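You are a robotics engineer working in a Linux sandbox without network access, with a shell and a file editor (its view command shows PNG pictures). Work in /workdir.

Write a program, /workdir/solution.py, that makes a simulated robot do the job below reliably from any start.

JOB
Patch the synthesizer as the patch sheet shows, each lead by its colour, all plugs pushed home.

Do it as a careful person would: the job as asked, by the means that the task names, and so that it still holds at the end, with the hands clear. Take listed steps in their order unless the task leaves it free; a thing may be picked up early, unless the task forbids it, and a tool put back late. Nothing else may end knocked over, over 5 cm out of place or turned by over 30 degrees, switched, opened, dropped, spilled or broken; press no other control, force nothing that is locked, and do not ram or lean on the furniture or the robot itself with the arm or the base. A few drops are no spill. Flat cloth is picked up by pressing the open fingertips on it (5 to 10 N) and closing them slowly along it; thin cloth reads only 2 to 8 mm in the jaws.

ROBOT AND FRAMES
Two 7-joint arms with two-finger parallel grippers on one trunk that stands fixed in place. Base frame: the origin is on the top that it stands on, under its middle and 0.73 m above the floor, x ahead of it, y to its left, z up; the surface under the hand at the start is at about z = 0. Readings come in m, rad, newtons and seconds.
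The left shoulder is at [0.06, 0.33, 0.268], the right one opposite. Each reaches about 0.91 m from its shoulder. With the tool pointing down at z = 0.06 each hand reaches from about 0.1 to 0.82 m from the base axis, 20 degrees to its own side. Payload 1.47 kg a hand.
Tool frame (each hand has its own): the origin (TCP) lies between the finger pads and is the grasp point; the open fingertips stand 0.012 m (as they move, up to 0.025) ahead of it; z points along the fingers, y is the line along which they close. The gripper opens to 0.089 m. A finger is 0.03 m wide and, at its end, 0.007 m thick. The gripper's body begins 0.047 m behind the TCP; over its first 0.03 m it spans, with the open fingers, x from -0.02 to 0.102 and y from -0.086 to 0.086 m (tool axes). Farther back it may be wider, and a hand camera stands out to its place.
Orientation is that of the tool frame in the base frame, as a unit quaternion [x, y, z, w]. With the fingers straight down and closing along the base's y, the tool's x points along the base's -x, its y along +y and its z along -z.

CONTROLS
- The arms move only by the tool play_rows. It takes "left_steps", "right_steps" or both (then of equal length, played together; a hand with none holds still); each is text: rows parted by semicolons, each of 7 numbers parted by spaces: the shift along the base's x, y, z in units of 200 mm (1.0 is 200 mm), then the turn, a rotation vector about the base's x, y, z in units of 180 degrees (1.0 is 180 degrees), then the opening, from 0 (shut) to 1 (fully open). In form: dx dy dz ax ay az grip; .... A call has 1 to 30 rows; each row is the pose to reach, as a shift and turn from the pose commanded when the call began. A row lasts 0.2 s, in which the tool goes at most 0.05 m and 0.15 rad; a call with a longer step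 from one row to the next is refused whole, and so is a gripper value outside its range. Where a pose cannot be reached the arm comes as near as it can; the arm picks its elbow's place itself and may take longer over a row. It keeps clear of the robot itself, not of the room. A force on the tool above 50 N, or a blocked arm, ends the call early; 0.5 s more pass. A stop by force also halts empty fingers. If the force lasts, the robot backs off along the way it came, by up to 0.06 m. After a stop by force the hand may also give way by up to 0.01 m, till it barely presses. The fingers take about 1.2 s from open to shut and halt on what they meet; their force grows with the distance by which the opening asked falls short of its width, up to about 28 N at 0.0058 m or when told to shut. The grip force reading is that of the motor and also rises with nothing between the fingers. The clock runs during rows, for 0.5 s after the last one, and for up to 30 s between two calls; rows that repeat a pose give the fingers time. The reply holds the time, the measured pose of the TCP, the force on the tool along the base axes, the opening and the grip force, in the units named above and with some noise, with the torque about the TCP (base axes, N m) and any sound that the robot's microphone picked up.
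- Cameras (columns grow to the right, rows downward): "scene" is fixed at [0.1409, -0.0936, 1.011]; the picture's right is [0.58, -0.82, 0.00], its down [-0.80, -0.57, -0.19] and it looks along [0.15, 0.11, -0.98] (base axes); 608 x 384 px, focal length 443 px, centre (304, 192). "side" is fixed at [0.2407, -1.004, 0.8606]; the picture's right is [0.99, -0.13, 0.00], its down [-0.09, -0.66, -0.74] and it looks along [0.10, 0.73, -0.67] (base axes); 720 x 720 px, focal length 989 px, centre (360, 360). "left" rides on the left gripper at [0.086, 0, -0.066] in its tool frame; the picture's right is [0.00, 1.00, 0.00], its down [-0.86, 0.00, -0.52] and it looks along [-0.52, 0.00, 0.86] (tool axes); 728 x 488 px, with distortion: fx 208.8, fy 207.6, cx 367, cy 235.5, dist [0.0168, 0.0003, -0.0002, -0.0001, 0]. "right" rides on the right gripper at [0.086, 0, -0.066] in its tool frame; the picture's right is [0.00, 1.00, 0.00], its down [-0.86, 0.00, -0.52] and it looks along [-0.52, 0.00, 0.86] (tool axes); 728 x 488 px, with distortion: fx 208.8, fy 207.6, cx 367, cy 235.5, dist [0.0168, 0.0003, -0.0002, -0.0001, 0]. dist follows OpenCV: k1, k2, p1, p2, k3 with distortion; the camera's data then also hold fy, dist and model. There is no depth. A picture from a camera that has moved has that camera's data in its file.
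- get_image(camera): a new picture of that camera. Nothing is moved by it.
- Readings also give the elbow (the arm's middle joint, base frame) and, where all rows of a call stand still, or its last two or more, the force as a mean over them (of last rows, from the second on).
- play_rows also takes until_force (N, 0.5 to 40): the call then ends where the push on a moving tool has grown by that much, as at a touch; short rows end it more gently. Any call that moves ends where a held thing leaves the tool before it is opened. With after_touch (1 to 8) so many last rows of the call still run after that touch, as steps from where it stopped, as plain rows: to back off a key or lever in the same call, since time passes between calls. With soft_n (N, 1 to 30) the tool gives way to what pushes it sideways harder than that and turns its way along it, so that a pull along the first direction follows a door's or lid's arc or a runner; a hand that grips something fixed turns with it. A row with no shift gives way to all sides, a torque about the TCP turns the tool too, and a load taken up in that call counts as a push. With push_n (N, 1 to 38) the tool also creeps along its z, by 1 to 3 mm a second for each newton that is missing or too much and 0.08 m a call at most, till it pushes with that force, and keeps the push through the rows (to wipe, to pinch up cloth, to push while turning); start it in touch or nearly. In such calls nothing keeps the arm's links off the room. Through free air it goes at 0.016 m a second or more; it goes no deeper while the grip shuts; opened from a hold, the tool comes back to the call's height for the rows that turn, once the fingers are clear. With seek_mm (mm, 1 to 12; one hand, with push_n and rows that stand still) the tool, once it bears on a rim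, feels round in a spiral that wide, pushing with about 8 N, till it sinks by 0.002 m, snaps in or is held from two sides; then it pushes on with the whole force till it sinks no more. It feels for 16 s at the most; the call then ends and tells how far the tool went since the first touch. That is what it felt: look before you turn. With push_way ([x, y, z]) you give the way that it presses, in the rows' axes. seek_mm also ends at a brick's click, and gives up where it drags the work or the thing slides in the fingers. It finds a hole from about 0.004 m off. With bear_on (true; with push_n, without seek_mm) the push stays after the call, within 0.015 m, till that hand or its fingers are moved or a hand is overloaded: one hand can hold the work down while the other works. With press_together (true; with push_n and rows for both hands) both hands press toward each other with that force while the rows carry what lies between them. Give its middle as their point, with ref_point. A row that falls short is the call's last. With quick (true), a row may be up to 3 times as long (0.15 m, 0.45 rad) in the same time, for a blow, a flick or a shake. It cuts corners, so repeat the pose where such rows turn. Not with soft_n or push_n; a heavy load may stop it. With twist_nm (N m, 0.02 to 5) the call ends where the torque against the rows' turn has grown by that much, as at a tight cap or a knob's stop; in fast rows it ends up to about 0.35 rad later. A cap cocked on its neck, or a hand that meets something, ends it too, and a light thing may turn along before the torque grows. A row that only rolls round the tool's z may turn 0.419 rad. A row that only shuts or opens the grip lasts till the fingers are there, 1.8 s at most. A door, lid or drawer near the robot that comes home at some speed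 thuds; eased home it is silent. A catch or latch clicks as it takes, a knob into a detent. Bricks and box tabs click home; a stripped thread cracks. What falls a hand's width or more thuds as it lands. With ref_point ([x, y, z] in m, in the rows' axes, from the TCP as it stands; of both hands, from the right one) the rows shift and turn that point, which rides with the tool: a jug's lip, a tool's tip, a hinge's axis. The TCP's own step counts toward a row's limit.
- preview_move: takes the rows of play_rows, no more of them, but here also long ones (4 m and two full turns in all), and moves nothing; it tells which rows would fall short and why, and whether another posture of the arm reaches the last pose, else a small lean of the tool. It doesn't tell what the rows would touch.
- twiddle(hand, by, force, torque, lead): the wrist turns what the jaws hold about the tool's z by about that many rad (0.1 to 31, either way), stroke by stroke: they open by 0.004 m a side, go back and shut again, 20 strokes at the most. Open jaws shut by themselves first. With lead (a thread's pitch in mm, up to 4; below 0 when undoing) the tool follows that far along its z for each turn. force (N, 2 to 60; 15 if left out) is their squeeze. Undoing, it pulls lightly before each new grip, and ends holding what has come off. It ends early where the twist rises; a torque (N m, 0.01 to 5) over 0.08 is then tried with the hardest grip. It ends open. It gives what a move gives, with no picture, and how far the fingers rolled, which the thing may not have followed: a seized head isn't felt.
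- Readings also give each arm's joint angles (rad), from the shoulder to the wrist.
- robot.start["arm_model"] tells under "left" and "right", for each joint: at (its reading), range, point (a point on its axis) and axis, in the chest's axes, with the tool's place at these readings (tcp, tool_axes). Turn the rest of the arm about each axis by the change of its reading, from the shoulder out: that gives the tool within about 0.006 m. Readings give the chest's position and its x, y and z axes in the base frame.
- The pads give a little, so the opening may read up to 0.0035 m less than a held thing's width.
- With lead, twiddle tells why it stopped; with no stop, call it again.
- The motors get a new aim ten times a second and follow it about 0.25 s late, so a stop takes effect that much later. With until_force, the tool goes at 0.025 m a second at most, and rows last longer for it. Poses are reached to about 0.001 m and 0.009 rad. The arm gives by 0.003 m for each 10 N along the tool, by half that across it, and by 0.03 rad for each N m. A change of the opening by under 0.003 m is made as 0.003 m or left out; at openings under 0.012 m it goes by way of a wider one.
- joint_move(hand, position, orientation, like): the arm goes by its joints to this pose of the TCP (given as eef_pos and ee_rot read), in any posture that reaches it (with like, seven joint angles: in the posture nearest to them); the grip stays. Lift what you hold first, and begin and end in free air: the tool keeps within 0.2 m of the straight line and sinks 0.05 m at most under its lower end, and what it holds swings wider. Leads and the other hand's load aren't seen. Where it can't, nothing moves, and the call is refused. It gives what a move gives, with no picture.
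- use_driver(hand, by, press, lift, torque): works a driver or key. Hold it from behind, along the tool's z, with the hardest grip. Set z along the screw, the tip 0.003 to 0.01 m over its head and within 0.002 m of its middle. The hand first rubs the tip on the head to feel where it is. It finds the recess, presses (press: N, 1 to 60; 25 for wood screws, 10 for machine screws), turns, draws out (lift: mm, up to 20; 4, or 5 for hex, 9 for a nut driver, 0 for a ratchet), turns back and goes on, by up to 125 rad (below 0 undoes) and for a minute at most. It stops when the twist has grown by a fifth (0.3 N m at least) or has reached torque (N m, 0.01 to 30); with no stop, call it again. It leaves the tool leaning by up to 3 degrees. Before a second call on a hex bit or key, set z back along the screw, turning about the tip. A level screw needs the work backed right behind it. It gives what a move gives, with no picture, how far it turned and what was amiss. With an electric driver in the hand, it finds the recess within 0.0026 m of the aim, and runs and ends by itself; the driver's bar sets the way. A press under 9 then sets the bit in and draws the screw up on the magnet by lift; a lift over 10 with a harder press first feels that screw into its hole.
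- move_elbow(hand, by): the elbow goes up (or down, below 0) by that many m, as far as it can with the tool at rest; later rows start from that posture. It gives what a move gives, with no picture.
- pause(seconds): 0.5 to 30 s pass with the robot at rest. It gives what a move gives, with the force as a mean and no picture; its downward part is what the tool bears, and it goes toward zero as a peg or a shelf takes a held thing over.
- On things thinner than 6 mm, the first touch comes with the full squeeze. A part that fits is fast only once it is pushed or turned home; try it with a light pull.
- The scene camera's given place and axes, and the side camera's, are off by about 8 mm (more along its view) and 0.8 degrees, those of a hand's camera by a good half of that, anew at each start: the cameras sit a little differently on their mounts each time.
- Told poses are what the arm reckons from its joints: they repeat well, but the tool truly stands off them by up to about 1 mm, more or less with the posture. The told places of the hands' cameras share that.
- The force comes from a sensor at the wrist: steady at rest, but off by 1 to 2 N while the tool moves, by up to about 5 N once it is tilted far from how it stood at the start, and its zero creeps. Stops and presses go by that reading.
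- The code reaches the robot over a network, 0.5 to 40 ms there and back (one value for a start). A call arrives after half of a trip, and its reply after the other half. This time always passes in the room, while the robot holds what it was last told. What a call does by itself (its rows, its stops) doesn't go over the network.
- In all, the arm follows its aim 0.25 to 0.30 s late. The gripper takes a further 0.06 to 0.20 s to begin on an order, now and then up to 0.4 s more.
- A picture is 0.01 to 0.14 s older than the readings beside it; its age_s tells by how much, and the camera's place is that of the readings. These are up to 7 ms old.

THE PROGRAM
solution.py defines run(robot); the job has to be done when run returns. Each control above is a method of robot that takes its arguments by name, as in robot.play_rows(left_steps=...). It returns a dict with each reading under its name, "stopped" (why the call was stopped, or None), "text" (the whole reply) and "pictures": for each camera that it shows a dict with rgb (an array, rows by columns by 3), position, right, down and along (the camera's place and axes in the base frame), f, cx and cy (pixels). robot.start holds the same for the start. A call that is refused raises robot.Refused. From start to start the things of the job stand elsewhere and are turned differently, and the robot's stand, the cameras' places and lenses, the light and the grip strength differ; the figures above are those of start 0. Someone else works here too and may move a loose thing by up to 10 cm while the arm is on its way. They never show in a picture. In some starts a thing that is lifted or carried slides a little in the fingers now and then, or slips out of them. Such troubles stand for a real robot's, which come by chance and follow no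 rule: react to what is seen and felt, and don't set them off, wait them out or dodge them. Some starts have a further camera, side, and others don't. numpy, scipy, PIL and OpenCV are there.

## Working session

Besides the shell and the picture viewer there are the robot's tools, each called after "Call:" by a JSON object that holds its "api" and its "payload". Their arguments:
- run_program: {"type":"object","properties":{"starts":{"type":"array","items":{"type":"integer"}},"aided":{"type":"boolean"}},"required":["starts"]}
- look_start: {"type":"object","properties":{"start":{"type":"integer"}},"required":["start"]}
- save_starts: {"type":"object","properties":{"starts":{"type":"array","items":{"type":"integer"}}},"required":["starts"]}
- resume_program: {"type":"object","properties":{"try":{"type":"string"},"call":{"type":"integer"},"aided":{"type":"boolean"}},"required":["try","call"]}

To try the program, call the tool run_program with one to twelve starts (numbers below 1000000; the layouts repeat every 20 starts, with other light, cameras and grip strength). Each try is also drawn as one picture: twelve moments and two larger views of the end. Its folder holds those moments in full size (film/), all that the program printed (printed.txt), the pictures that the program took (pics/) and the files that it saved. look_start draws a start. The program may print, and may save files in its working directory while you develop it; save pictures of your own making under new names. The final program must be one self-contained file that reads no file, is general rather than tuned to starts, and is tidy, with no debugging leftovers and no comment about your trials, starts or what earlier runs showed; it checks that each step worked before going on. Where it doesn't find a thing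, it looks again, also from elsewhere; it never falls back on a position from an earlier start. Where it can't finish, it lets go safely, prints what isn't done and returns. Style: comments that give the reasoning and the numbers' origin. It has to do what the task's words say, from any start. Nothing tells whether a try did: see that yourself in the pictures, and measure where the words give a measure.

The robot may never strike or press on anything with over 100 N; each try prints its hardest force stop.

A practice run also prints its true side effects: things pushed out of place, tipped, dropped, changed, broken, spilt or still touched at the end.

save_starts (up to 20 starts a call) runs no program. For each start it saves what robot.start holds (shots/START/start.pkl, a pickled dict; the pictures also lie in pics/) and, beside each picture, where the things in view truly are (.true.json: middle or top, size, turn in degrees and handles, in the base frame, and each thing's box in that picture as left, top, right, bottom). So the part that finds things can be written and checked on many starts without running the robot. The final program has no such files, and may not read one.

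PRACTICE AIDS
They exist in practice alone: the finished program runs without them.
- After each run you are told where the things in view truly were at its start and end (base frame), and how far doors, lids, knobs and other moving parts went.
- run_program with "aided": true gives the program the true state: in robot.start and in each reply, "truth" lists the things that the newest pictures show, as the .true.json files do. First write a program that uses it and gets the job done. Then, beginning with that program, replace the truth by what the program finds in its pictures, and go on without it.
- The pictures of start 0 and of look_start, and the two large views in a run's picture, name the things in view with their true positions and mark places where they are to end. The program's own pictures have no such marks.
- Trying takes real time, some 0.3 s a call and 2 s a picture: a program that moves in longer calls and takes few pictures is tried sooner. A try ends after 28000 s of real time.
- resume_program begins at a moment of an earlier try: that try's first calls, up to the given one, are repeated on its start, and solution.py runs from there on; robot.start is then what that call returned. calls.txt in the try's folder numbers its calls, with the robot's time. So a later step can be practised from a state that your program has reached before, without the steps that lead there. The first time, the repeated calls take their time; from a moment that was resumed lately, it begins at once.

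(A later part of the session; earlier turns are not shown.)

```bash
cd /workdir; cat build.sh dev/debug.py dev/rv.py dev/t5.py; ls runs/008_start0; grep -v -E "^\[ *[0-9]+\]     (joint|play_)" runs/008_start0/log.txt | cut -c1-220 | head -150
```

```text
#!/bin/bash
# build.sh [final]
cd /workdir; cat src/a_head.py src/b_see.py src/c_move.py src/d_job.py > dev/clean.py
if [ "$1" = final ]; then cp dev/clean.py solution.py; else cat dev/clean.py dev/debug.py > solution.py; fi
python3 -m pyflakes dev/clean.py 2>/dev/null; python3 -c "import ast;ast.parse(open('/workdir/solution.py').read())"; wc -l dev/clean.py


# ======== development wrapper (not part of the final program) ========
import time as _time, pickle as _pickle, traceback as _tb, os as _os
np.set_printoptions(precision=4, suppress=True, linewidth=220)
_LOG = open('log.txt', 'w'); _VIEWS = []; _T0 = _time.time()
def _log(*a):
    print('[%4.0f]' % (_time.time() - _T0), *a, file=_LOG, flush=True)
_print = print
def print(*a, **k):
    if not k: _log('PRINT', *a)
    _print(*a, **k)
def _truth(job, colour=None):
    if 'truth' not in job.robot.start: return []
    r = job.robot.preview_move(left_steps='0 0 0 0 0 0 1')
    return [(t['name'][0], t['centre'], t['yaw'], t['tilt']) for t in r.get('truth', []) if 'plug' in t['name'] and (colour is None or colour in t['name'])]
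def _fmt(p): return 'c%s ax%s' % (p.centre + 0.0085 * p.axis, p.axis.round(3))
_call = Job.call
def _dcall(self, control, **a):
    try: _call(self, control, **a)
    except Trouble as t:
        _log('  REFUSED', control, a, t); raise
    r = self.reading; h = a.get('hand') or ('left' if 'left_steps' in a else 'right')
    extra = [l[:110] for l in r['text'].split('\n') if not l.startswith(('left_', 'right_', 'chest', 'clock')) and 'joints allow' not in l]
    dq = '' if 'like' not in a else 'dq%.2f' % np.abs(np.array(a['like']) - r[h + '_joint angles']).max()
    _log('   ', control[:5], h[0], 't%.0f' % r['clock'], r[h + '_eef_pos'], 'q', np.round(r[h + '_joint angles'], 2), dq, 'F', r[h + '_wrist_force'], 'w', r[h + '_gripper_width'], a.get('until_force', ''), extra or '')
Job.call = _dcall
_view_of = Hand.view_of
def _dview(self, picture):
    v = _view_of(self, picture); v.index = len(_VIEWS)
    _VIEWS.append(dict(hand=self.name, picture={**picture, 'rgb': cv2.imencode('.jpg', picture['rgb'], [cv2.IMWRITE_JPEG_QUALITY, 97, cv2.IMWRITE_JPEG_SAMPLING_FACTOR, cv2.IMWRITE_JPEG_SAMPLING_FACTOR_444])[1]}, mount=self.camera.mount.copy(), gains=self.camera.gains.copy(),
                       grippers=[(tuple(p), w) for p, w in v.grippers], synth=self.scene.synth and tuple(self.scene.synth), seated=dict(self.scene.seated)))
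    _log('    view', v.index, self.name, v.at.round(3)); return v
Hand.view_of = _dview
def _wrap(owner, name, show=None, truth=False):
    f = getattr(owner, name) if owner else globals()[name]
    def g(*a, **k):
        t = _time.time()
        if owner: _log(name, *[x for x in a[1:] if isinstance(x, (str, bool)) or (isinstance(x, tuple) and isinstance(x[0], str))])
        try: r = f(*a, **k)
        except Trouble as e:
            _log('  <-', name, 'TROUBLE', e, _truth(a[0]) if truth else ''); raise
        if show: _log('  <-', name, '%.1fs' % (_time.time() - t), show(a, r))
        if truth: _log('     TRUTH', _truth(a[0], next((x for x in a[1:] if isinstance(x, str)), None)))
        return r
    setattr(owner, name, g) if owner else globals().__setitem__(name, g)
def _grip(g): return g and '%s %s open %.3f cost %.2f held %s %s q %s' % (g.hand.name, _fmt(g.plug), g.opening, g.cost, g.held.centre, g.held.axis.round(2), g.joints.round(2))
_SHOW = dict(
    calibrate=(lambda a, r: (a[0].scene.synth.at, a[0].scene.synth.axes[1, 0], [(h.camera.mount, h.camera.gains) for h in a[0].hands]), False),
    find_patch=(lambda a, r: (a[0].scene.sheet.at, a[0].patch), False),
    survey=(lambda a, r: {c: [_fmt(p) for p in v] for c, v in a[0].scene.loose.items()}, False),
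    find_loose=(lambda a, r: [_fmt(p) for p in r], True), take=(lambda a, r: a[1].hand.held, True),
    plan_shift=(lambda a, r: r and (_grip(r[0]), _fmt(r[1])), False), lay_down=(None, True),
    measure_held=(lambda a, r: (_fmt(r), 'tip-jack', ((r.centre + TIP * r.axis - a[0].scene.jack(a[3])) * 1000).round(1), 'heading %.0f' % heading_of(a[1].pose)), True),
    insert=(None, True), push_home=(None, False), plug_in=(None, False), let_go=(None, False))
for _n, (_s, _t) in _SHOW.items():
    if hasattr(Job, _n): _wrap(Job, _n, _s, _t)
_wrap(None, 'plan_final_grip', lambda a, r: _grip(r))
_wrap(None, 'fit_plug', lambda a, r: ([v.index for v in a[0]], a[1], _fmt(r[0]), r[1].round(2).tolist()))
_run = run
def run(robot):
    try: _run(robot)
    except Exception:
        _log(_tb.format_exc()); _print(_tb.format_exc()[-700:])
    finally:
        _pickle.dump(_VIEWS, open('views.pkl', 'wb')); _log('END')
import pickle,json,time,sys,glob,os
exec(open('/workdir/dev/clean.py').read())
np.set_printoptions(precision=4,suppress=True,linewidth=200)
class Run:
    def __init__(s,name):
        s.dir=glob.glob(f'/workdir/runs/{name}*')[0]; s.V=pickle.load(open(s.dir+'/views.pkl','rb'))
    def view(s,i):
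        d=s.V[i]; cam=Camera(); cam.mount=d['mount']; cam.gains=d['gains']
        pic={**d['picture'],'rgb':cv2.imdecode(d['picture']['rgb'],1)}
        v=View(pic,cam,[(Pose(*p),w) for p,w in d['grippers']]); v.synth=d['synth'] and Pose(*d['synth']); v.seated=d['seated']; v.index=i; v.hand=d['hand']; return v
def crop(v,centre,half=0.06,size=480,plugs=(),colour=None,gain=1.4,cover=False):
    uv,d=v.project(centre); r=half*208/d; k=size/(2*r)
    u,w=np.meshgrid(uv[0]+(np.arange(size)-size/2)/k,uv[1]+(np.arange(size)-size/2)/k); u=u.astype(np.float32); w=w.astype(np.float32)
    src=v.rgb*gain if colour is None else np.dstack([v.mask(colour)*255]*2+[v.covered*120.]).astype(np.float32)
    im=np.clip(cv2.remap(src,u,w,cv2.INTER_CUBIC),0,255).astype(np.uint8)
    rays=v.rays(np.c_[u.ravel(),w.ravel()].astype(float))
    for p,c in zip(plugs,((255,0,255),(0,255,255),(255,255,255))):
        o=plug_outline(v.at,rays,p.centre[None],p.axis[None])[0].reshape(size,size)
        cs,_=cv2.findContours((o<0).astype(np.uint8),cv2.RETR_LIST,cv2.CHAIN_APPROX_NONE); cv2.drawContours(im,cs,-1,c,1)
        t=(v.project(p.centre+TIP*p.axis)[0]-uv)*k+size/2; cv2.circle(im,tuple(int(a) for a in t),3,c,1)
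    return im
def show(ims,n=3,name='z'):
    ims=list(ims)
    while len(ims)%n: ims.append(ims[0]*0)
    cv2.imwrite(f'/workdir/mine/{name}.png',np.vstack([np.hstack(ims[i:i+n]) for i in range(0,len(ims),n)])[...,::-1])
def full(r,idx,n=2,gain=1.2,name='z',scale=1):
    ims=[]
    for i in idx:
        im=np.clip(r.view(i).rgb*gain,0,255).astype(np.uint8)
        if scale!=1: im=cv2.resize(im,None,fx=scale,fy=scale,interpolation=cv2.INTER_AREA)
        cv2.putText(im,str(i),(5,20),0,0.6,(255,255,0),2); ims.append(im)
    show(ims,n,name)
exec(open('/workdir/dev/rv.py').read())
r=Run('008'); V=[r.view(21),r.view(22)]
p0=Plug(np.array([0.309,-0.148,0.126]),-Z)
for v in V:
    rings=find_rings(v,v.synth,JACKS,0.006); a=v.at.copy(); anchor(v,v.synth,rings,p0.centre); print(len(rings),(v.at-a)*1000)
p,m=fit_plug(V,'yellow',V[0].synth,p0); print(p,m)
show([crop(v,p0.centre-0.015*Z,0.05,plugs=pl,colour=c) for v in V for pl,c in (((),None),((p,p0),None),((p,),'yellow'))])
calls.txt
film
film.png
log.txt
pics
printed.txt
solution.py
views.pkl
[   0]     view 0 left [0.293 0.096 0.405]
[   0]     view 1 right [ 0.319 -0.225  0.372]
[   1] calibrate
[   3]     view 2 left [ 0.287 -0.023  0.292]
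[   5]     view 3 left [ 0.292 -0.097  0.28 ]
[   6]     view 4 left [ 0.191 -0.076  0.237]
[   7]     view 5 left [0.352 0.052 0.284]
[  10]     view 6 right [ 0.289 -0.025  0.293]
[  11]     view 7 right [0.292 0.051 0.28 ]
[  12]     view 8 right [0.191 0.029 0.238]
[  12]   <- calibrate 11.2s (array([ 0.3708, -0.0234,  0.    ]), np.float64(-0.0022586750056083926), [(array([ 0.0011,  0.0034, -0.004 ,  0.0009, -0.0052,  0.0086]), array([0.8853, 1.0292, 1.1126], dtype=float32)), (arra
[  12] find_patch
[  14]     view 9 right [ 0.402 -0.026  0.392]
[  14] PRINT Reading the sheet: the sheet's yellow lead is not clear.
[  16]     view 10 left [0.34  0.078 0.393]
[  16] PRINT Reading the sheet: the sheet's red lead is not clear.
[  18]     view 11 right [ 0.35  -0.126  0.383]
[  18] PRINT Reading the sheet: the sheet's red lead is not clear.
[  19]     view 12 right [ 0.424 -0.027  0.447]
[  19]   <- find_patch 6.7s (array([ 0.5569, -0.0453,  0.    ]), {'red': [('OUT', 3), ('IN', 0)], 'yellow': [('OUT', 1), ('IN', 5)], 'green': [('OUT', 5), ('IN', 3)], 'blue': [('OUT', 0), ('IN', 2)]})
[  19] survey
[  20]     view 13 left [0.268 0.257 0.29 ]
[  24]     view 14 left [0.188 0.399 0.287]
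[  24]   <- fit_plug 0.0s ([13, 14], 'red', 'c[0.5716 0.1304 0.0272] ax[ 0.606 -0.511 -0.61 ]', [[1.0, 0.92], [1.0, 0.79]])
[  25]   <- fit_plug 0.1s ([13, 14], 'yellow', 'c[0.591  0.1302 0.0599] ax[ 0.756 -0.473 -0.453]', [[1.0, 0.87], [1.0, 0.96]])
[  25]   <- fit_plug 0.1s ([13, 14], 'yellow', 'c[0.6316 0.1679 0.0825] ax[-0.461 -0.027 -0.887]', [[1.0, 0.38], [1.0, 0.1]])
[  25]   <- fit_plug 0.0s ([13, 14], 'green', 'c[0.2758 0.265  0.017 ] ax[-1.     0.003  0.018]', [[1.0, 0.87], [1.0, 0.89]])
[  25]   <- fit_plug 0.0s ([13, 14], 'green', 'c[0.276  0.3085 0.017 ] ax[-1.    -0.006  0.023]', [[1.0, 0.81], [1.0, 0.86]])
[  25]   <- fit_plug 0.1s ([13, 14], 'blue', 'c[0.2756 0.1707 0.0179] ax[-1.     0.01   0.004]', [[1.0, 1.0], [1.0, 0.99]])
[  25]   <- fit_plug 0.0s ([13, 14], 'blue', 'c[0.2756 0.2143 0.017 ] ax[-1.     0.002  0.009]', [[1.0, 1.0], [1.0, 0.99]])
[  30]     view 15 right [ 0.23  -0.385  0.254]
[  31]     view 16 right [ 0.227 -0.191  0.254]
[  31]   <- fit_plug 0.0s ([15, 16], 'red', 'c[ 0.2763 -0.3116  0.0151] ax[-1.     0.004  0.004]', [[1.0, 0.98], [1.0, 0.99]])
[  31]   <- fit_plug 0.0s ([15, 16], 'red', 'c[ 0.2763 -0.3555  0.015 ] ax[-1.     0.004 -0.009]', [[1.0, 0.98], [1.0, 0.97]])
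[  31]   <- fit_plug 0.0s ([15, 16], 'yellow', 'c[ 0.2767 -0.2163  0.0152] ax[-1.     0.006  0.008]', [[1.0, 0.99], [1.0, 0.99]])
[  31]   <- fit_plug 0.0s ([15, 16], 'yellow', 'c[ 0.2766 -0.2603  0.0152] ax[-1.     0.007  0.01 ]', [[1.0, 0.99], [1.0, 0.98]])
[  31]   <- fit_plug 0.0s ([15, 16], 'yellow', 'c[ 0.6155 -0.206   0.112 ] ax[ 0.875  0.356 -0.329]', [[0.96, 0.91], [1.0, 0.51]])
[  31]   <- fit_plug 0.0s ([15, 16], 'green', 'c[ 0.5924 -0.0612  0.0594] ax[ 0.767  0.503 -0.399]', [[1.0, 0.83], [1.0, 0.96]])
[  32]   <- fit_plug 0.0s ([15, 16], 'green', 'c[ 0.5999 -0.0895  0.1139] ax[-0.801 -0.594  0.077]', [[1.0, 0.79], [1.0, 0.81]])
[  32]   <- fit_plug 0.0s ([15, 16], 'blue', 'c[ 0.5729 -0.0614  0.0271] ax[ 0.725  0.535 -0.434]', [[1.0, 0.89], [1.0, 0.95]])
[  32]   <- fit_plug 0.0s ([15, 16], 'blue', 'c[ 0.6065 -0.0222  0.1257] ax[-0.564 -0.466  0.682]', [[1.0, 0.66], [1.0, 0.81]])
[  32]   <- survey 13.3s {'red': ['c[ 0.2763 -0.3116  0.0151] ax[-1.     0.004  0.004]', 'c[ 0.2763 -0.3555  0.015 ] ax[-1.     0.004 -0.009]'], 'yellow': ['c[ 0.2767 -0.2163  0.0152] ax[-1.     0.006  0.008]', 'c[ 0.276
[  32] plug_in yellow ('IN', 5)
[  32] find_loose yellow
[  34]     view 17 right [ 0.231 -0.255  0.269]
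[  35]     view 18 right [ 0.378 -0.165  0.255]
[  38]     view 19 right [ 0.292 -0.441  0.239]
[  39]   <- fit_plug 0.1s ([17, 18, 19], 'red', 'c[ 0.276  -0.3109  0.0167] ax[-1.     0.003  0.006]', [[1.0, 0.99], [1.0, 0.94], [1.0, 0.99]])
[  39]   <- fit_plug 0.1s ([17, 18, 19], 'red', 'c[ 0.276  -0.3109  0.0167] ax[-1.     0.003  0.006]', [[1.0, 0.99], [1.0, 0.94], [1.0, 0.99]])
[  39]   <- fit_plug 0.1s ([17, 18, 19], 'red', 'c[ 0.2758 -0.3546  0.0163] ax[-1.     0.    -0.005]', [[1.0, 0.99], [1.0, 0.9], [1.0, 1.0]])
[  39]   <- fit_plug 0.1s ([17, 18, 19], 'red', 'c[ 0.2758 -0.3546  0.0162] ax[-1.     0.    -0.007]', [[1.0, 0.99], [1.0, 0.91], [1.0, 1.0]])
[  39]   <- fit_plug 0.1s ([17, 18, 19], 'yellow', 'c[ 0.2762 -0.2601  0.0173] ax[-1.     0.     0.016]', [[1.0, 0.99], [1.0, 0.97], [1.0, 0.98]])
[  39]   <- fit_plug 0.1s ([17, 18, 19], 'yellow', 'c[ 0.2765 -0.2164  0.0179] ax[-1.    -0.     0.022]', [[1.0, 0.98], [1.0, 0.96], [1.0, 0.98]])
[  39]   <- fit_plug 0.1s ([17, 18, 19], 'yellow', 'c[ 0.2765 -0.2164  0.0179] ax[-1.    -0.     0.022]', [[1.0, 0.98], [1.0, 0.96], [1.0, 0.98]])
[  40]   <- fit_plug 0.1s ([17, 18, 19], 'yellow', 'c[ 0.2762 -0.2601  0.0173] ax[-1.     0.     0.016]', [[1.0, 0.99], [1.0, 0.97], [1.0, 0.98]])
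[  40]   <- fit_plug 0.0s ([17, 18, 19], 'yellow', 'c[ 0.6127 -0.2025  0.1133] ax[ 0.78  -0.49  -0.388]', [[0.4, 0.89], [0.0, 0.0], [0.34, 0.72]])
[  40]   <- find_loose 7.3s ['c[ 0.2762 -0.2601  0.0165] ax[-1.  0.  0.]', 'c[ 0.2765 -0.2164  0.0165] ax[-1. -0.  0.]']
[  40]      TRUTH [('y', [0.274, -0.216, 0.017], -90.0, 90), ('y', [0.274, -0.26, 0.017], -90.0, 90)]
[  43]   <- plan_final_grip 0.1s right c[ 0.2762 -0.2601  0.0165] ax[-1.  0.  0.] open 0.030 cost 0.89 held [-0.0093  0.      0.0226] [0.57 0.   0.82] q [-0.44  0.54  0.6   2.21 -0.09  1.43 -2.83]
[  43]   <- plan_final_grip 0.0s None
[  43] take yellow
[  45]     view 20 right [ 0.299 -0.264  0.168]
[  45]   <- fit_plug 0.0s ([20], 'yellow', 'c[ 0.2749 -0.2603  0.0165] ax[-1.    -0.001 -0.   ]', [[1.0, 0.98]])
[  48]   <- take 4.8s Plug(centre=array([-0.009 ,  0.    ,  0.0223]), axis=array([ 0.5731, -0.    ,  0.8195]))
[  48]      TRUTH [('y', [0.274, -0.216, 0.017], -90.0, 90), ('y', [0.274, -0.26, 0.017], -90.0, 90)]
[  48] insert yellow ('IN', 5)
[  54] measure_held yellow ('IN', 5) True
[  54]     view 21 right [ 0.26  -0.039  0.139]
[  58]     view 22 left [ 0.466 -0.148  0.287]
[  58]   <- fit_plug 0.1s ([21, 22], 'yellow', 'c[ 0.3083 -0.1464  0.118 ] ax[-0.009  0.045 -0.999]', [[0.98, 0.9], [0.79, 0.95]])
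[  58]   <- measure_held 4.1s ('c[ 0.3083 -0.1464  0.118 ] ax[-0.009  0.045 -0.999]', 'tip-jack', array([-1.5,  3.6, 12.5]), 'heading -67')
[  58]      TRUTH [('y', [0.272, -0.199, 0.017], 156.0, 82), ('y', [0.309, -0.148, 0.116], -158.0, 1)]
[  62] measure_held yellow ('IN', 5) False
[  63]     view 23 right [ 0.261 -0.041  0.135]
[  63]     view 24 left [ 0.466 -0.148  0.287]
[  63]   <- fit_plug 0.1s ([23, 24], 'yellow', 'c[ 0.3099 -0.1485  0.1196] ax[-0.007  0.012 -1.   ]', [[0.98, 0.86], [0.79, 0.95]])
[  63]   <- measure_held 1.2s ('c[ 0.3099 -0.1485  0.1196] ax[-0.007  0.012 -1.   ]', 'tip-jack', array([ 0.1,  0.2, 14.1]), 'heading -68')
[  63]      TRUTH [('y', [0.272, -0.198, 0.017], 154.0, 82), ('y', [0.31, -0.15, 0.118], -157.0, 2)]
[  67] measure_held yellow ('IN', 5) False
[  68]     view 25 right [ 0.26  -0.041  0.133]
[  68]     view 26 left [ 0.466 -0.148  0.287]
[  68]   <- fit_plug 0.1s ([25, 26], 'yellow', 'c[ 0.3097 -0.149   0.1192] ax[-0.009 -0.011 -1.   ]', [[0.97, 0.86], [0.79, 0.96]])
[  68]   <- measure_held 1.1s ('c[ 0.3097 -0.149   0.1192] ax[-0.009 -0.011 -1.   ]', 'tip-jack', array([-0.1, -1.2, 13.7]), 'heading -68')
[  68]      TRUTH [('y', [0.272, -0.198, 0.017], 153.0, 82), ('y', [0.31, -0.151, 0.117], -157.0, 3)]
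[  72] measure_held yellow ('IN', 5) False
[  72]     view 27 right [ 0.263 -0.039  0.134]
[  73]     view 28 left [ 0.466 -0.148  0.287]
[  73]   <- fit_plug 0.1s ([27, 28], 'yellow', 'c[ 0.3097 -0.1476  0.1194] ax[ 0.001  0.021 -1.   ]', [[0.98, 0.89], [0.78, 0.96]])
[  73]   <- measure_held 1.2s ('c[ 0.3097 -0.1476  0.1194] ax[ 0.001  0.021 -1.   ]', 'tip-jack', array([ 0.3,  1.5, 13.9]), 'heading -68')
[  73]      TRUTH [('y', [0.272, -0.198, 0.017], 152.0, 82), ('y', [0.31, -0.149, 0.118], -158.0, 2)]
[  76] measure_held yellow ('IN', 5) False
[  77]     view 29 right [ 0.261 -0.04   0.132]
[  77]     view 30 left [ 0.466 -0.148  0.287]
[  77]   <- fit_plug 0.1s ([29, 30], 'yellow', 'c[ 0.3093 -0.1484  0.119 ] ax[-0.004 -0.002 -1.   ]', [[0.97, 0.86], [0.79, 0.95]])
[  77]   <- measure_held 1.1s ('c[ 0.3093 -0.1484  0.119 ] ax[-0.004 -0.002 -1.   ]', 'tip-jack', array([-0.4, -0.3, 13.5]), 'heading -68')
[  77]      TRUTH [('y', [0.272, -0.198, 0.017], 151.0, 82), ('y', [0.31, -0.15, 0.117], -158.0, 3)]
[  80]   <- insert TROUBLE the yellow plug does not find its jack [('y', [0.272, -0.198, 0.017], 151.0, 82), ('y', [0.309, -0.15, 0.118], -158.0, 3), ('g', [0.273, 0.309, 0.017], -90.0, 90), ('g', [0.273, 0.265, 0.017], 
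[  80] PRINT The yellow lead: the yellow plug does not find its jack.
[  80] let_go yellow
[  80] let_go yellow
[  82] lay_down yellow
[  83]   <- lay_down TROUBLE the arm cannot carry the plug there [('y', [0.272, -0.198, 0.017], 150.0, 82), ('y', [0.309, -0.15, 0.118], -158.0, 3), ('g', [0.273, 0.309, 0.017], -90.0, 90), ('g', [0.273, 0.265, 0.017], -
[  83] lay_down yellow
[  83]   <- lay_down TROUBLE the arm cannot carry the plug there [('y', [0.272, -0.198, 0.017], 150.0, 82), ('y', [0.309, -0.15, 0.118], -158.0, 3), ('g', [0.273, 0.309, 0.017], -90.0, 90), ('g', [0.273, 0.265, 0.017], -
[  83] lay_down yellow
[  83]   <- lay_down TROUBLE the arm cannot carry the plug there [('y', [0.272, -0.198, 0.017], 150.0, 82), ('y', [0.309, -0.15, 0.118], -158.0, 3), ('g', [0.273, 0.309, 0.017], -90.0, 90), ('g', [0.273, 0.265, 0.017], -
[  83] lay_down yellow
[  83]   <- lay_down TROUBLE the arm cannot carry the plug there [('y', [0.272, -0.198, 0.017], 150.0, 82), ('y', [0.309, -0.15, 0.118], -158.0, 3), ('g', [0.273, 0.309, 0.017], -90.0, 90), ('g', [0.273, 0.265, 0.017], -
[  83] lay_down yellow
[  83]   <- lay_down TROUBLE the arm cannot carry the plug there [('y', [0.272, -0.198, 0.017], 150.0, 82), ('y', [0.309, -0.15, 0.118], -158.0, 3), ('g', [0.273, 0.309, 0.017], -90.0, 90), ('g', [0.273, 0.265, 0.017], -
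[  83] lay_down yellow
[  83]   <- lay_down TROUBLE the arm cannot carry the plug there [('y', [0.272, -0.198, 0.017], 150.0, 82), ('y', [0.309, -0.15, 0.118], -158.0, 3), ('g', [0.273, 0.309, 0.017], -90.0, 90), ('g', [0.273, 0.265, 0.017], -
[  83] lay_down yellow
[  83]   <- lay_down TROUBLE the arm cannot carry the plug there [('y', [0.272, -0.198, 0.017], 150.0, 82), ('y', [0.309, -0.15, 0.118], -158.0, 3), ('g', [0.273, 0.309, 0.017], -90.0, 90), ('g', [0.273, 0.265, 0.017], -
[  83] lay_down yellow
[  84]   <- lay_down TROUBLE the arm cannot carry the plug there [('y', [0.272, -0.198, 0.017], 150.0, 82), ('y', [0.309, -0.15, 0.118], -158.0, 3), ('g', [0.273, 0.309, 0.017], -90.0, 90), ('g', [0.273, 0.265, 0.017], -
[  84] lay_down yellow
[  84]   <- lay_down TROUBLE the arm cannot carry the plug there [('y', [0.272, -0.198, 0.017], 150.0, 82), ('y', [0.309, -0.15, 0.118], -158.0, 3), ('g', [0.273, 0.309, 0.017], -90.0, 90), ('g', [0.273, 0.265, 0.017], -
[  84] lay_down yellow
[  84]   <- lay_down TROUBLE the arm cannot carry the plug there [('y', [0.272, -0.198, 0.017], 150.0, 82), ('y', [0.309, -0.15, 0.118], -158.0, 3), ('g', [0.273, 0.309, 0.017], -90.0, 90), ('g', [0.273, 0.265, 0.017], -
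[  86] find_loose yellow
[  88]     view 31 right [ 0.251 -0.406  0.232]
[  90]     view 32 right [ 0.29  -0.238  0.278]
[  93]     view 33 right [ 0.073 -0.205  0.243]
[  93]   <- fit_plug 0.1s ([31, 32, 33], 'red', 'c[ 0.2752 -0.3542  0.0169] ax[-0.999  0.01   0.033]', [[1.0, 0.97], [1.0, 1.0], [1.0, 0.96]])
[  93]   <- fit_plug 0.1s ([31, 32, 33], 'red', 'c[ 0.2756 -0.3109  0.0169] ax[-1.     0.002  0.017]', [[1.0, 0.96], [1.0, 1.0], [1.0, 0.96]])
[  93]   <- fit_plug 0.1s ([31, 32, 33], 'red', 'c[ 0.2988 -0.3547  0.0155] ax[ 0.981 -0.083 -0.173]', [[1.0, 0.75], [1.0, 0.87], [1.0, 0.79]])
[  93]   <- fit_plug 0.1s ([31, 32, 33], 'yellow', 'c[ 0.2763 -0.21    0.0181] ax[-0.996 -0.094  0.005]', [[1.0, 0.97], [1.0, 0.99], [1.0, 0.96]])
[  93]   <- fit_plug 0.1s ([31, 32, 33], 'yellow', 'c[ 0.3093 -0.1472  0.077 ] ax[-0.678  0.735  0.015]', [[1.0, 0.97], [1.0, 0.97], [1.0, 0.97]])
[  94]   <- fit_plug 0.1s ([31, 32, 33], 'yellow', 'c[ 0.2762 -0.21    0.0181] ax[-0.995 -0.095  0.007]', [[1.0, 0.97], [1.0, 0.99], [1.0, 0.97]])
[  94]   <- fit_plug 0.0s ([31, 32, 33], 'yellow', 'c[ 0.5968 -0.2044  0.1125] ax[-0.999  0.009  0.034]', [[1.0, 0.59], [0.85, 0.91], [0.0, 0.0]])
[  94]   <- fit_plug 0.1s ([31, 32, 33], 'yellow', 'c[ 0.3279 -0.1651  0.0737] ax[ 0.749 -0.595 -0.292]', [[1.0, 0.75], [1.0, 0.7], [1.0, 0.71]])
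[  94]   <- fit_plug 0.1s ([31, 32, 33], 'yellow', 'c[ 0.3744 -0.2059  0.0596] ax[ 0.762 -0.468 -0.448]', [[1.0, 0.63], [1.0, 0.53], [0.98, 0.28]])
[  94]   <- fit_plug 0.1s ([31, 32, 33], 'yellow', 'c[ 0.3656 -0.2023  0.0657] ax[ 0.712 -0.621 -0.329]', [[1.0, 0.57], [1.0, 0.53], [0.95, 0.42]])
[  94]   <- find_loose 8.4s ['c[ 0.2762 -0.21    0.0165] ax[-0.995 -0.095  0.   ]', 'c[ 0.3093 -0.1472  0.077 ] ax[-0.678  0.735  0.015]']
[  94]      TRUTH [('y', [0.273, -0.21, 0.017], -85.0, 90), ('y', [0.307, -0.143, 0.075], -137.0, 90)]
[  96]   <- plan_final_grip 0.0s None
[  96]   <- plan_final_grip 0.1s right c[ 0.3093 -0.1472  0.077 ] ax[-0.678  0.735  0.015] open 0.030 cost 0.22 held [-0.0065  0.      0.0231] [0.71 0.   0.71] q [ 0.16  0.09 -0.    2.44  0.64  1.24 -2.55]
[  96] take yellow
[  98]     view 34 right [ 0.317 -0.148  0.227]
[  98]   <- fit_plug 0.1s ([34], 'yellow', 'c[ 0.3089 -0.144   0.077 ] ax[-0.673  0.739  0.015]', [[1.0, 0.95]])
[ 100]   <- take 4.5s Plug(centre=array([-0.0063,  0.    ,  0.0235]), axis=array([ 0.7102, -0.    ,  0.704 ]))
[ 100]      TRUTH [('y', [0.273, -0.21, 0.017], -85.0, 90), ('y', [0.307, -0.143, 0.075], -137.0, 90)]
[ 100] insert yellow ('IN', 5)
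[ 106] measure_held yellow ('IN', 5) True
[ 106]     view 35 right [ 0.213 -0.078  0.12 ]
[ 110]     view 36 left [ 0.492 -0.098  0.317]
[ 110]   <- fit_plug 0.1s ([35, 36], 'yellow', 'c[ 0.3098 -0.1484  0.117 ] ax[-0.047  0.019 -0.999]', [[0.99, 0.81], [0.93, 0.92]])
[ 110]   <- measure_held 4.4s ('c[ 0.3098 -0.1484  0.117 ] ax[-0.047  0.019 -0.999]', 'tip-jack', array([-1.5,  0.5, 11.6]), 'heading -37')
[ 110]      TRUTH [('y', [0.27, -0.199, 0.017], 166.0, 82), ('y', [0.311, -0.15, 0.116], -138.0, 1)]
```

```bash
cd /workdir; grep -v -E "^\[ *[0-9]+\]     (joint|play_|view)" runs/008_start0/log.txt | grep -v -E "fit_plug|lay_down" | cut -c1-260 | sed -n '55,220p'
```

```text
[ 120]   <- measure_held 1.3s ('c[ 0.3099 -0.1487  0.1191] ax[ 0.005 -0.009 -1.   ]', 'tip-jack', array([ 0.6, -0.8, 13.6]), 'heading -38')
[ 120]      TRUTH [('y', [0.269, -0.198, 0.017], 156.0, 82), ('y', [0.312, -0.149, 0.118], -140.0, 4)]
[ 124] measure_held yellow ('IN', 5) False
[ 125]   <- measure_held 1.3s ('c[ 0.3096 -0.148   0.1182] ax[ 0.009  0.011 -1.   ]', 'tip-jack', array([ 0.5,  0.7, 12.7]), 'heading -37')
[ 125]      TRUTH [('y', [0.269, -0.198, 0.017], 154.0, 82), ('y', [0.312, -0.149, 0.117], -140.0, 4)]
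[ 129] measure_held yellow ('IN', 5) False
[ 131]   <- measure_held 1.3s ('c[ 0.3094 -0.148   0.1185] ax[-0.001 -0.01  -1.   ]', 'tip-jack', array([-0.1, -0.2, 13. ]), 'heading -38')
[ 131]      TRUTH [('y', [0.269, -0.198, 0.017], 151.0, 82), ('y', [0.312, -0.149, 0.118], -140.0, 3)]
[ 134]   <- insert TROUBLE the yellow plug does not find its jack [('y', [0.269, -0.198, 0.017], 150.0, 82), ('y', [0.311, -0.149, 0.118], -140.0, 3), ('g', [0.273, 0.309, 0.017], -90.0, 90), ('g', [0.273, 0.265, 0.017], -90.0, 90), ('r', [0.274, -0.311, 0.017
[ 134] PRINT The yellow lead: the yellow plug does not find its jack.
[ 134] let_go yellow
[ 134] let_go yellow
[ 140] find_loose yellow
[ 148]   <- find_loose 8.4s ['c[ 0.2832 -0.1514  0.074 ] ax[-0.702  0.712 -0.   ]', 'c[ 0.2633 -0.2052  0.0165] ax[-0.993 -0.122 -0.   ]']
[ 149]      TRUTH [('y', [0.26, -0.206, 0.017], -83.0, 90), ('y', [0.281, -0.149, 0.075], -135.0, 90)]
[ 149]   <- plan_final_grip 0.1s right c[ 0.2832 -0.1514  0.074 ] ax[-0.702  0.712 -0.   ] open 0.030 cost 1.56 held [-0.0098  0.      0.0247] [0.64 0.   0.77] q [ 0.13  0.09 -0.    2.49  0.65  1.29 -2.61]
[ 149]   <- plan_final_grip 0.0s None
[ 149] take yellow
[ 153]   <- take 4.0s Plug(centre=array([-0.0097,  0.    ,  0.0245]), axis=array([0.6436, 0.    , 0.7654]))
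[ 154]      TRUTH [('y', [0.26, -0.205, 0.017], -83.0, 90), ('y', [0.28, -0.15, 0.075], -135.0, 90)]
[ 154] insert yellow ('IN', 5)
[ 158] measure_held yellow ('IN', 5) True
[ 162]   <- measure_held 3.9s ('c[ 0.3086 -0.1465  0.1171] ax[-0.04   0.032 -0.999]', 'tip-jack', array([-2.5,  3. , 11.6]), 'heading -68')
[ 162]      TRUTH [('y', [0.246, -0.194, 0.017], -126.0, 82), ('y', [0.309, -0.148, 0.116], -162.0, 1)]
[ 174]      TRUTH [('y', [0.246, -0.195, 0.017], -124.0, 82), ('y', [0.309, -0.148, 0.076], -165.0, 0)]
[ 174] plug_in yellow ('OUT', 1)
[ 174] find_loose yellow
[ 181]   <- find_loose 6.9s ['c[ 0.2507 -0.1947  0.0168] ax[-0.981 -0.051 -0.187]']
[ 181]      TRUTH [('y', [0.246, -0.195, 0.017], -124.0, 82), ('y', [0.309, -0.148, 0.076], -165.0, 0)]
[ 183]   <- plan_final_grip 0.0s None
[ 183] plan_shift yellow ('OUT', 1)
[ 183]   <- plan_shift 0.2s ('right c[ 0.2507 -0.1947  0.0168] ax[-0.981 -0.051 -0.187] open 0.030 cost 0.58 held [ 0.0126 -0.      0.0183] [-0.97 -0.    0.26] q [ 0.64 -0.31 -0.    3.   -0.03  0.56  0.63]', 'c[ 0.2573 -0.2552  0.0165] ax[-0.939  0.344  0.   ]
[ 183] take yellow
[ 191]   <- take 8.4s Plug(centre=array([0.0127, 0.    , 0.018 ]), axis=array([-0.9646,  0.    ,  0.2635]))
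[ 191]      TRUTH [('y', [0.247, -0.194, 0.017], -108.0, 86), ('y', [0.31, -0.148, 0.076], -165.0, 0)]
[ 199]      TRUTH [('y', [0.258, -0.257, 0.017], 171.0, 84), ('y', [0.31, -0.148, 0.076], -165.0, 0)]
[ 199] find_loose yellow
[ 207]   <- find_loose 7.8s ['c[ 0.2601 -0.2564  0.0169] ax[-0.87  -0.483 -0.101]']
[ 208]      TRUTH [('y', [0.258, -0.257, 0.017], 171.0, 84), ('y', [0.31, -0.148, 0.076], -165.0, 0)]
[ 210]   <- plan_final_grip 0.0s None
[ 210] plan_shift yellow ('OUT', 1)
[ 211]   <- plan_shift 0.3s ('right c[ 0.2601 -0.2564  0.0169] ax[-0.87  -0.483 -0.101] open 0.030 cost 0.31 held [ 0.0011 -0.      0.0195] [-0.97 -0.    0.26] q [ 0.37 -0.3  -0.    2.97 -0.04  0.63 -0.1 ]', 'c[ 0.2567 -0.2706  0.0165] ax[-1.     0.002  0.   ]
[ 211] take yellow
[ 218]   <- take 7.0s Plug(centre=array([0.0006, 0.    , 0.0195]), axis=array([-0.966 , -0.    ,  0.2587]))
[ 218]      TRUTH [('y', [0.258, -0.257, 0.017], 170.0, 84), ('y', [0.31, -0.148, 0.076], -165.0, 0)]
[ 224]      TRUTH [('y', [0.255, -0.273, 0.017], 145.0, 87), ('y', [0.31, -0.148, 0.076], -165.0, 0)]
[ 224] find_loose yellow
[ 232]   <- find_loose 7.8s ['c[ 0.257  -0.2726  0.0165] ax[-0.853 -0.522 -0.   ]']
[ 233]      TRUTH [('y', [0.255, -0.273, 0.017], 145.0, 87), ('y', [0.31, -0.148, 0.076], -165.0, 0)]
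[ 236]   <- plan_final_grip 0.6s None
[ 236] plan_shift yellow ('OUT', 1)
[ 236]   <- plan_shift 0.4s ('right c[ 0.257  -0.2726  0.0165] ax[-0.853 -0.522 -0.   ] open 0.030 cost 1.01 held [0.0021 0.     0.0219] [-0.97  0.    0.26] q [ 0.32 -0.24 -0.    2.91 -0.04  0.74 -0.06]', 'c[ 0.2567 -0.2706  0.0165] ax[-1.     0.002  0.   ]')
[ 236] take yellow
[ 243]   <- take 6.3s Plug(centre=array([0.0015, 0.    , 0.0222]), axis=array([-0.9675,  0.    ,  0.2528]))
[ 243]      TRUTH [('y', [0.254, -0.273, 0.017], 165.0, 87), ('y', [0.31, -0.148, 0.076], -165.0, 0)]
[ 249]      TRUTH [('y', [0.255, -0.275, 0.017], 150.0, 87), ('y', [0.31, -0.148, 0.076], -165.0, 0)]
[ 249] find_loose yellow
[ 256]   <- find_loose 7.3s ['c[ 0.2569 -0.2737  0.0165] ax[-0.847 -0.532 -0.   ]']
[ 257]      TRUTH [('y', [0.255, -0.275, 0.017], 150.0, 87), ('y', [0.31, -0.148, 0.076], -165.0, 0)]
[ 260]   <- plan_final_grip 0.6s None
[ 260] plan_shift yellow ('OUT', 1)
[ 261]   <- plan_shift 0.4s ('right c[ 0.2569 -0.2737  0.0165] ax[-0.847 -0.532 -0.   ] open 0.023 cost 1.27 held [-0.0021  0.      0.0219] [0.97 0.   0.26] q [-0.2  -0.29  0.6   2.91  0.17  0.74  2.81]', 'c[ 0.2567 -0.2706  0.0165] ax[-1.     0.002  0.   ]')
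[ 261] take yellow
[ 268]   <- take 7.5s Plug(centre=array([-0.0015, -0.    ,  0.0224]), axis=array([0.9662, 0.    , 0.258 ]))
[ 268]      TRUTH [('y', [0.255, -0.275, 0.017], 171.0, 87), ('y', [0.31, -0.148, 0.076], -165.0, 0)]
[ 275]      TRUTH [('y', [0.261, -0.273, 0.017], 147.0, 86), ('y', [0.31, -0.148, 0.076], -165.0, 0)]
[ 275] find_loose yellow
[ 283]   <- find_loose 7.8s ['c[ 0.2629 -0.272   0.0165] ax[-0.84  -0.543 -0.   ]']
[ 283]      TRUTH [('y', [0.261, -0.273, 0.017], 147.0, 86), ('y', [0.31, -0.148, 0.076], -165.0, 0)]
[ 287]   <- plan_final_grip 0.7s None
[ 287] plan_shift yellow ('OUT', 1)
[ 287]   <- plan_shift 0.4s ('right c[ 0.2629 -0.272   0.0165] ax[-0.84  -0.543 -0.   ] open 0.030 cost 0.91 held [0.0021 0.     0.0219] [-0.97  0.    0.26] q [ 0.32 -0.22 -0.    2.89 -0.05  0.73 -0.08]', 'c[ 0.2567 -0.2706  0.0165] ax[-1.     0.002  0.   ]')
[ 287] take yellow
[ 294]   <- take 6.3s Plug(centre=array([ 0.0018, -0.    ,  0.0219]), axis=array([-0.9668,  0.    ,  0.2557]))
[ 294]      TRUTH [('y', [0.26, -0.272, 0.017], 145.0, 86), ('y', [0.31, -0.148, 0.076], -165.0, 0)]
[ 299]      TRUTH [('y', [0.255, -0.274, 0.017], 149.0, 87), ('y', [0.31, -0.148, 0.076], -165.0, 0)]
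[ 299] find_loose yellow
[ 307]   <- find_loose 7.8s ['c[ 0.2568 -0.2733  0.0165] ax[-0.846 -0.533 -0.   ]']
[ 307]      TRUTH [('y', [0.255, -0.274, 0.017], 149.0, 87), ('y', [0.31, -0.148, 0.076], -165.0, 0)]
[ 311]   <- plan_final_grip 0.7s None
[ 311] plan_shift yellow ('OUT', 1)
[ 312]   <- plan_shift 0.4s ('right c[ 0.2568 -0.2733  0.0165] ax[-0.846 -0.533 -0.   ] open 0.023 cost 1.27 held [-0.0021 -0.      0.0219] [0.97 0.   0.26] q [-0.19 -0.29  0.6   2.91  0.17  0.74  2.81]', 'c[ 0.2567 -0.2706  0.0165] ax[-1.     0.002  0.   ]')
[ 312] take yellow
[ 320]   <- take 8.0s Plug(centre=array([-0.0021, -0.    ,  0.022 ]), axis=array([ 0.966 , -0.    ,  0.2586]))
[ 320]      TRUTH [('y', [0.255, -0.275, 0.017], 165.0, 87), ('y', [0.31, -0.148, 0.076], -165.0, 0)]
[ 326]      TRUTH [('y', [0.261, -0.273, 0.017], 147.0, 86), ('y', [0.31, -0.148, 0.076], -165.0, 0)]
[ 326] find_loose yellow
[ 335]   <- find_loose 8.6s ['c[ 0.2636 -0.272   0.0165] ax[-0.838 -0.546 -0.   ]']
[ 336]      TRUTH [('y', [0.261, -0.273, 0.017], 147.0, 86), ('y', [0.31, -0.148, 0.076], -165.0, 0)]
[ 339]   <- plan_final_grip 0.7s None
[ 339] plan_shift yellow ('OUT', 1)
[ 340]   <- plan_shift 0.4s ('right c[ 0.2636 -0.272   0.0165] ax[-0.838 -0.546 -0.   ] open 0.030 cost 0.91 held [0.0021 0.     0.0219] [-0.97  0.    0.26] q [ 0.32 -0.22 -0.    2.89 -0.05  0.73 -0.08]', 'c[ 0.2567 -0.2706  0.0165] ax[-1.     0.002  0.   ]')
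[ 340] take yellow
[ 347]   <- take 6.9s Plug(centre=array([0.002, 0.   , 0.022]), axis=array([-0.9651,  0.    ,  0.262 ]))
[ 347]      TRUTH [('y', [0.261, -0.272, 0.017], 140.0, 86), ('y', [0.31, -0.148, 0.076], -165.0, 0)]
[ 354]      TRUTH [('y', [0.254, -0.275, 0.017], 151.0, 87), ('y', [0.31, -0.148, 0.076], -165.0, 0)]
[ 354] find_loose yellow
[ 362]   <- find_loose 8.2s ['c[ 0.2566 -0.2738  0.0165] ax[-0.844 -0.536 -0.   ]']
[ 363]      TRUTH [('y', [0.254, -0.275, 0.017], 151.0, 87), ('y', [0.31, -0.148, 0.076], -165.0, 0)]
[ 366]   <- plan_final_grip 0.7s None
[ 366] plan_shift yellow ('OUT', 1)
[ 367]   <- plan_shift 0.4s ('right c[ 0.2566 -0.2738  0.0165] ax[-0.844 -0.536 -0.   ] open 0.023 cost 1.27 held [-0.0021 -0.      0.0219] [0.97 0.   0.26] q [-0.2  -0.29  0.6   2.91  0.17  0.74  2.8 ]', 'c[ 0.2567 -0.2706  0.0165] ax[-1.     0.002  0.   ]')
[ 367] take yellow
[ 373]   <- take 5.8s Plug(centre=array([-0.0018,  0.    ,  0.022 ]), axis=array([0.9671, 0.    , 0.2545]))
[ 373]      TRUTH [('y', [0.255, -0.276, 0.017], -175.0, 87), ('y', [0.31, -0.148, 0.076], -165.0, 0)]
[ 379]      TRUTH [('y', [0.261, -0.272, 0.017], 146.0, 86), ('y', [0.31, -0.148, 0.076], -165.0, 0)]
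[ 379] plug_in blue ('OUT', 0)
[ 379] find_loose blue
[ 390]   <- find_loose 11.2s ['c[0.2764 0.1693 0.0165] ax[-1.     0.001 -0.   ]', 'c[0.2762 0.2135 0.0165] ax[-1.  0. -0.]']
[ 390]      TRUTH [('b', [0.273, 0.214, 0.017], -90.0, 90), ('b', [0.273, 0.17, 0.017], -90.0, 90)]
[ 391]   <- plan_final_grip 0.0s None
[ 391]   <- plan_final_grip 0.1s left c[0.2762 0.2135 0.0165] ax[-1.  0. -0.] open 0.030 cost 0.82 held [-0.0083  0.      0.0234] [0.64 0.   0.77] q [-0.08  0.39  0.3   2.29  0.19  1.31 -2.88]
[ 391] take blue
[ 396]   <- take 5.3s Plug(centre=array([-0.0082,  0.    ,  0.0227]), axis=array([0.6439, 0.    , 0.7651]))
[ 396]      TRUTH [('b', [0.273, 0.211, 0.017], -83.0, 90), ('b', [0.273, 0.17, 0.017], -90.0, 90)]
[ 396] insert blue ('OUT', 0)
[ 403] measure_held blue ('OUT', 0) True
[ 407]   <- measure_held 4.2s ('c[0.3624 0.1015 0.1174] ax[-0.069  0.056 -0.996]', 'tip-jack', array([-5.4,  2.1, 12.1]), 'heading 23')
[ 408]      TRUTH [('b', [0.365, 0.102, 0.116], -66.0, 1), ('b', [0.273, 0.156, 0.017], 18.0, 84)]
[ 409] measure_held blue ('OUT', 0) False
[ 410]   <- measure_held 1.3s ('c[0.3656 0.1008 0.1123] ax[ 0.008 -0.014 -1.   ]', 'tip-jack', array([ 0.8, -1.4,  6.8]), 'heading 22')
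[ 410]      TRUTH [('b', [0.368, 0.102, 0.11], -61.0, 4), ('b', [0.273, 0.157, 0.017], -31.0, 83)]
[ 414] measure_held blue ('OUT', 0) False
[ 415]   <- measure_held 1.3s ('c[0.3642 0.1021 0.1202] ax[-0.015  0.011 -1.   ]', 'tip-jack', array([-1.5,  0.9, 14.7]), 'heading 22')
[ 415]      TRUTH [('b', [0.367, 0.102, 0.118], -62.0, 3), ('b', [0.274, 0.157, 0.017], -18.0, 85)]
[ 419] measure_held blue ('OUT', 0) False
[ 420]   <- measure_held 1.4s ('c[0.3656 0.1023 0.1199] ax[ 0.007  0.007 -1.   ]', 'tip-jack', array([ 0.8,  0.9, 14.4]), 'heading 23')
[ 420]      TRUTH [('b', [0.368, 0.102, 0.118], -61.0, 4), ('b', [0.274, 0.157, 0.017], -32.0, 85)]
[ 425] measure_held blue ('OUT', 0) False
[ 426]   <- measure_held 1.2s ('c[0.364  0.1019 0.1198] ax[-0.011  0.004 -1.   ]', 'tip-jack', array([-1.4,  0.4, 14.3]), 'heading 23')
[ 426]      TRUTH [('b', [0.367, 0.102, 0.118], -61.0, 4), ('b', [0.274, 0.157, 0.017], -38.0, 85)]
[ 430]   <- insert TROUBLE the blue plug does not find its jack [('y', [0.261, -0.272, 0.017], 151.0, 86), ('y', [0.31, -0.148, 0.076], -165.0, 0), ('g', [0.273, 0.309, 0.017], -90.0, 90), ('g', [0.273, 0.265, 0.017], -90.0, 90), ('r', [0.274, -0.311, 0.017], 
[ 430] PRINT The blue lead: the blue plug does not find its jack.
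[ 430] let_go blue
[ 437] let_go blue
[ 437] find_loose blue
[ 446]   <- find_loose 10.0s ['c[0.2907 0.169  0.0165] ax[-0.989  0.148 -0.   ]', 'c[0.3365 0.1016 0.074 ] ax[-0.442 -0.897  0.   ]']
[ 447]      TRUTH [('b', [0.337, 0.1, 0.075], -26.0, 90), ('b', [0.289, 0.17, 0.017], -98.0, 90)]
[ 448]   <- plan_final_grip 0.0s None
[ 448]   <- plan_final_grip 0.2s left c[0.3365 0.1016 0.074 ] ax[-0.442 -0.897  0.   ] open 0.030 cost 1.41 held [-0.0083 -0.      0.0235] [0.64 0.   0.77] q [ 0.18  0.08 -0.    2.52  0.97  1.11 -2.55]
[ 448] take blue
[ 453]   <- take 5.2s Plug(centre=array([-0.0083, -0.    ,  0.0234]), axis=array([ 0.6429, -0.    ,  0.766 ]))
[ 453]      TRUTH [('b', [0.336, 0.1, 0.075], -25.0, 90), ('b', [0.289, 0.17, 0.017], -98.0, 90)]
[ 453] insert blue ('OUT', 0)
[ 459] measure_held blue ('OUT', 0) True
[ 464]   <- measure_held 5.0s ('c[0.363  0.099  0.1185] ax[-0.013 -0.047 -0.999]', 'tip-jack', array([-2.6, -4.5, 13.1]), 'heading 22')
[ 464]      TRUTH [('b', [0.364, 0.101, 0.116], -87.0, 1), ('b', [0.282, 0.156, 0.017], 78.0, 90)]
[ 466] measure_held blue ('OUT', 0) False
[ 467]   <- measure_held 1.3s ('c[0.3649 0.1022 0.1103] ax[-0.009  0.022 -1.   ]', 'tip-jack', array([-0.5,  1.4,  4.8]), 'heading 23')
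[ 467]      TRUTH [('b', [0.366, 0.104, 0.109], -90.0, 2), ('b', [0.282, 0.156, 0.017], 76.0, 89)]
[ 471] measure_held blue ('OUT', 0) False
[ 473]   <- measure_held 1.2s ('c[0.3633 0.1029 0.1195] ax[-0.048  0.052 -0.997]', 'tip-jack', array([-3.6,  3.3, 14.1]), 'heading 22')
[ 473]      TRUTH [('b', [0.367, 0.103, 0.118], -88.0, 2), ('b', [0.282, 0.156, 0.017], 78.0, 90)]
[ 474] measure_held blue ('OUT', 0) False
[ 475]   <- measure_held 1.2s ('c[0.3663 0.1005 0.1122] ax[ 0.026 -0.03  -0.999]', 'tip-jack', array([ 2.2, -2.4,  6.7]), 'heading 22')
[ 476]      TRUTH [('b', [0.369, 0.102, 0.11], -84.0, 4), ('b', [0.282, 0.157, 0.017], 75.0, 90)]
[ 479] measure_held blue ('OUT', 0) False
[ 481]   <- measure_held 1.3s ('c[0.3647 0.1024 0.1194] ax[-0.009  0.029 -1.   ]', 'tip-jack', array([-0.7,  1.9, 14. ]), 'heading 22')
[ 481]      TRUTH [('b', [0.367, 0.103, 0.118], -87.0, 2), ('b', [0.282, 0.156, 0.017], 79.0, 90)]
[ 485]   <- insert TROUBLE the blue plug does not find its jack [('y', [0.261, -0.272, 0.017], 151.0, 86), ('y', [0.31, -0.148, 0.076], -165.0, 0), ('g', [0.273, 0.309, 0.017], -90.0, 90), ('g', [0.273, 0.265, 0.017], -90.0, 90), ('r', [0.274, -0.311, 0.017], 
[ 485] PRINT The blue lead: the blue plug does not find its jack.
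[ 485] let_go blue
[ 492] let_go blue
[ 492] find_loose blue
[ 498]   <- find_loose 5.7s ['c[0.3242 0.1055 0.0754] ax[-0.938 -0.303 -0.167]', 'c[0.289  0.1637 0.0165] ax[-0.997  0.071 -0.   ]']
[ 498]      TRUTH [('b', [0.322, 0.105, 0.075], -65.0, 82), ('b', [0.286, 0.165, 0.017], -94.0, 90)]
```

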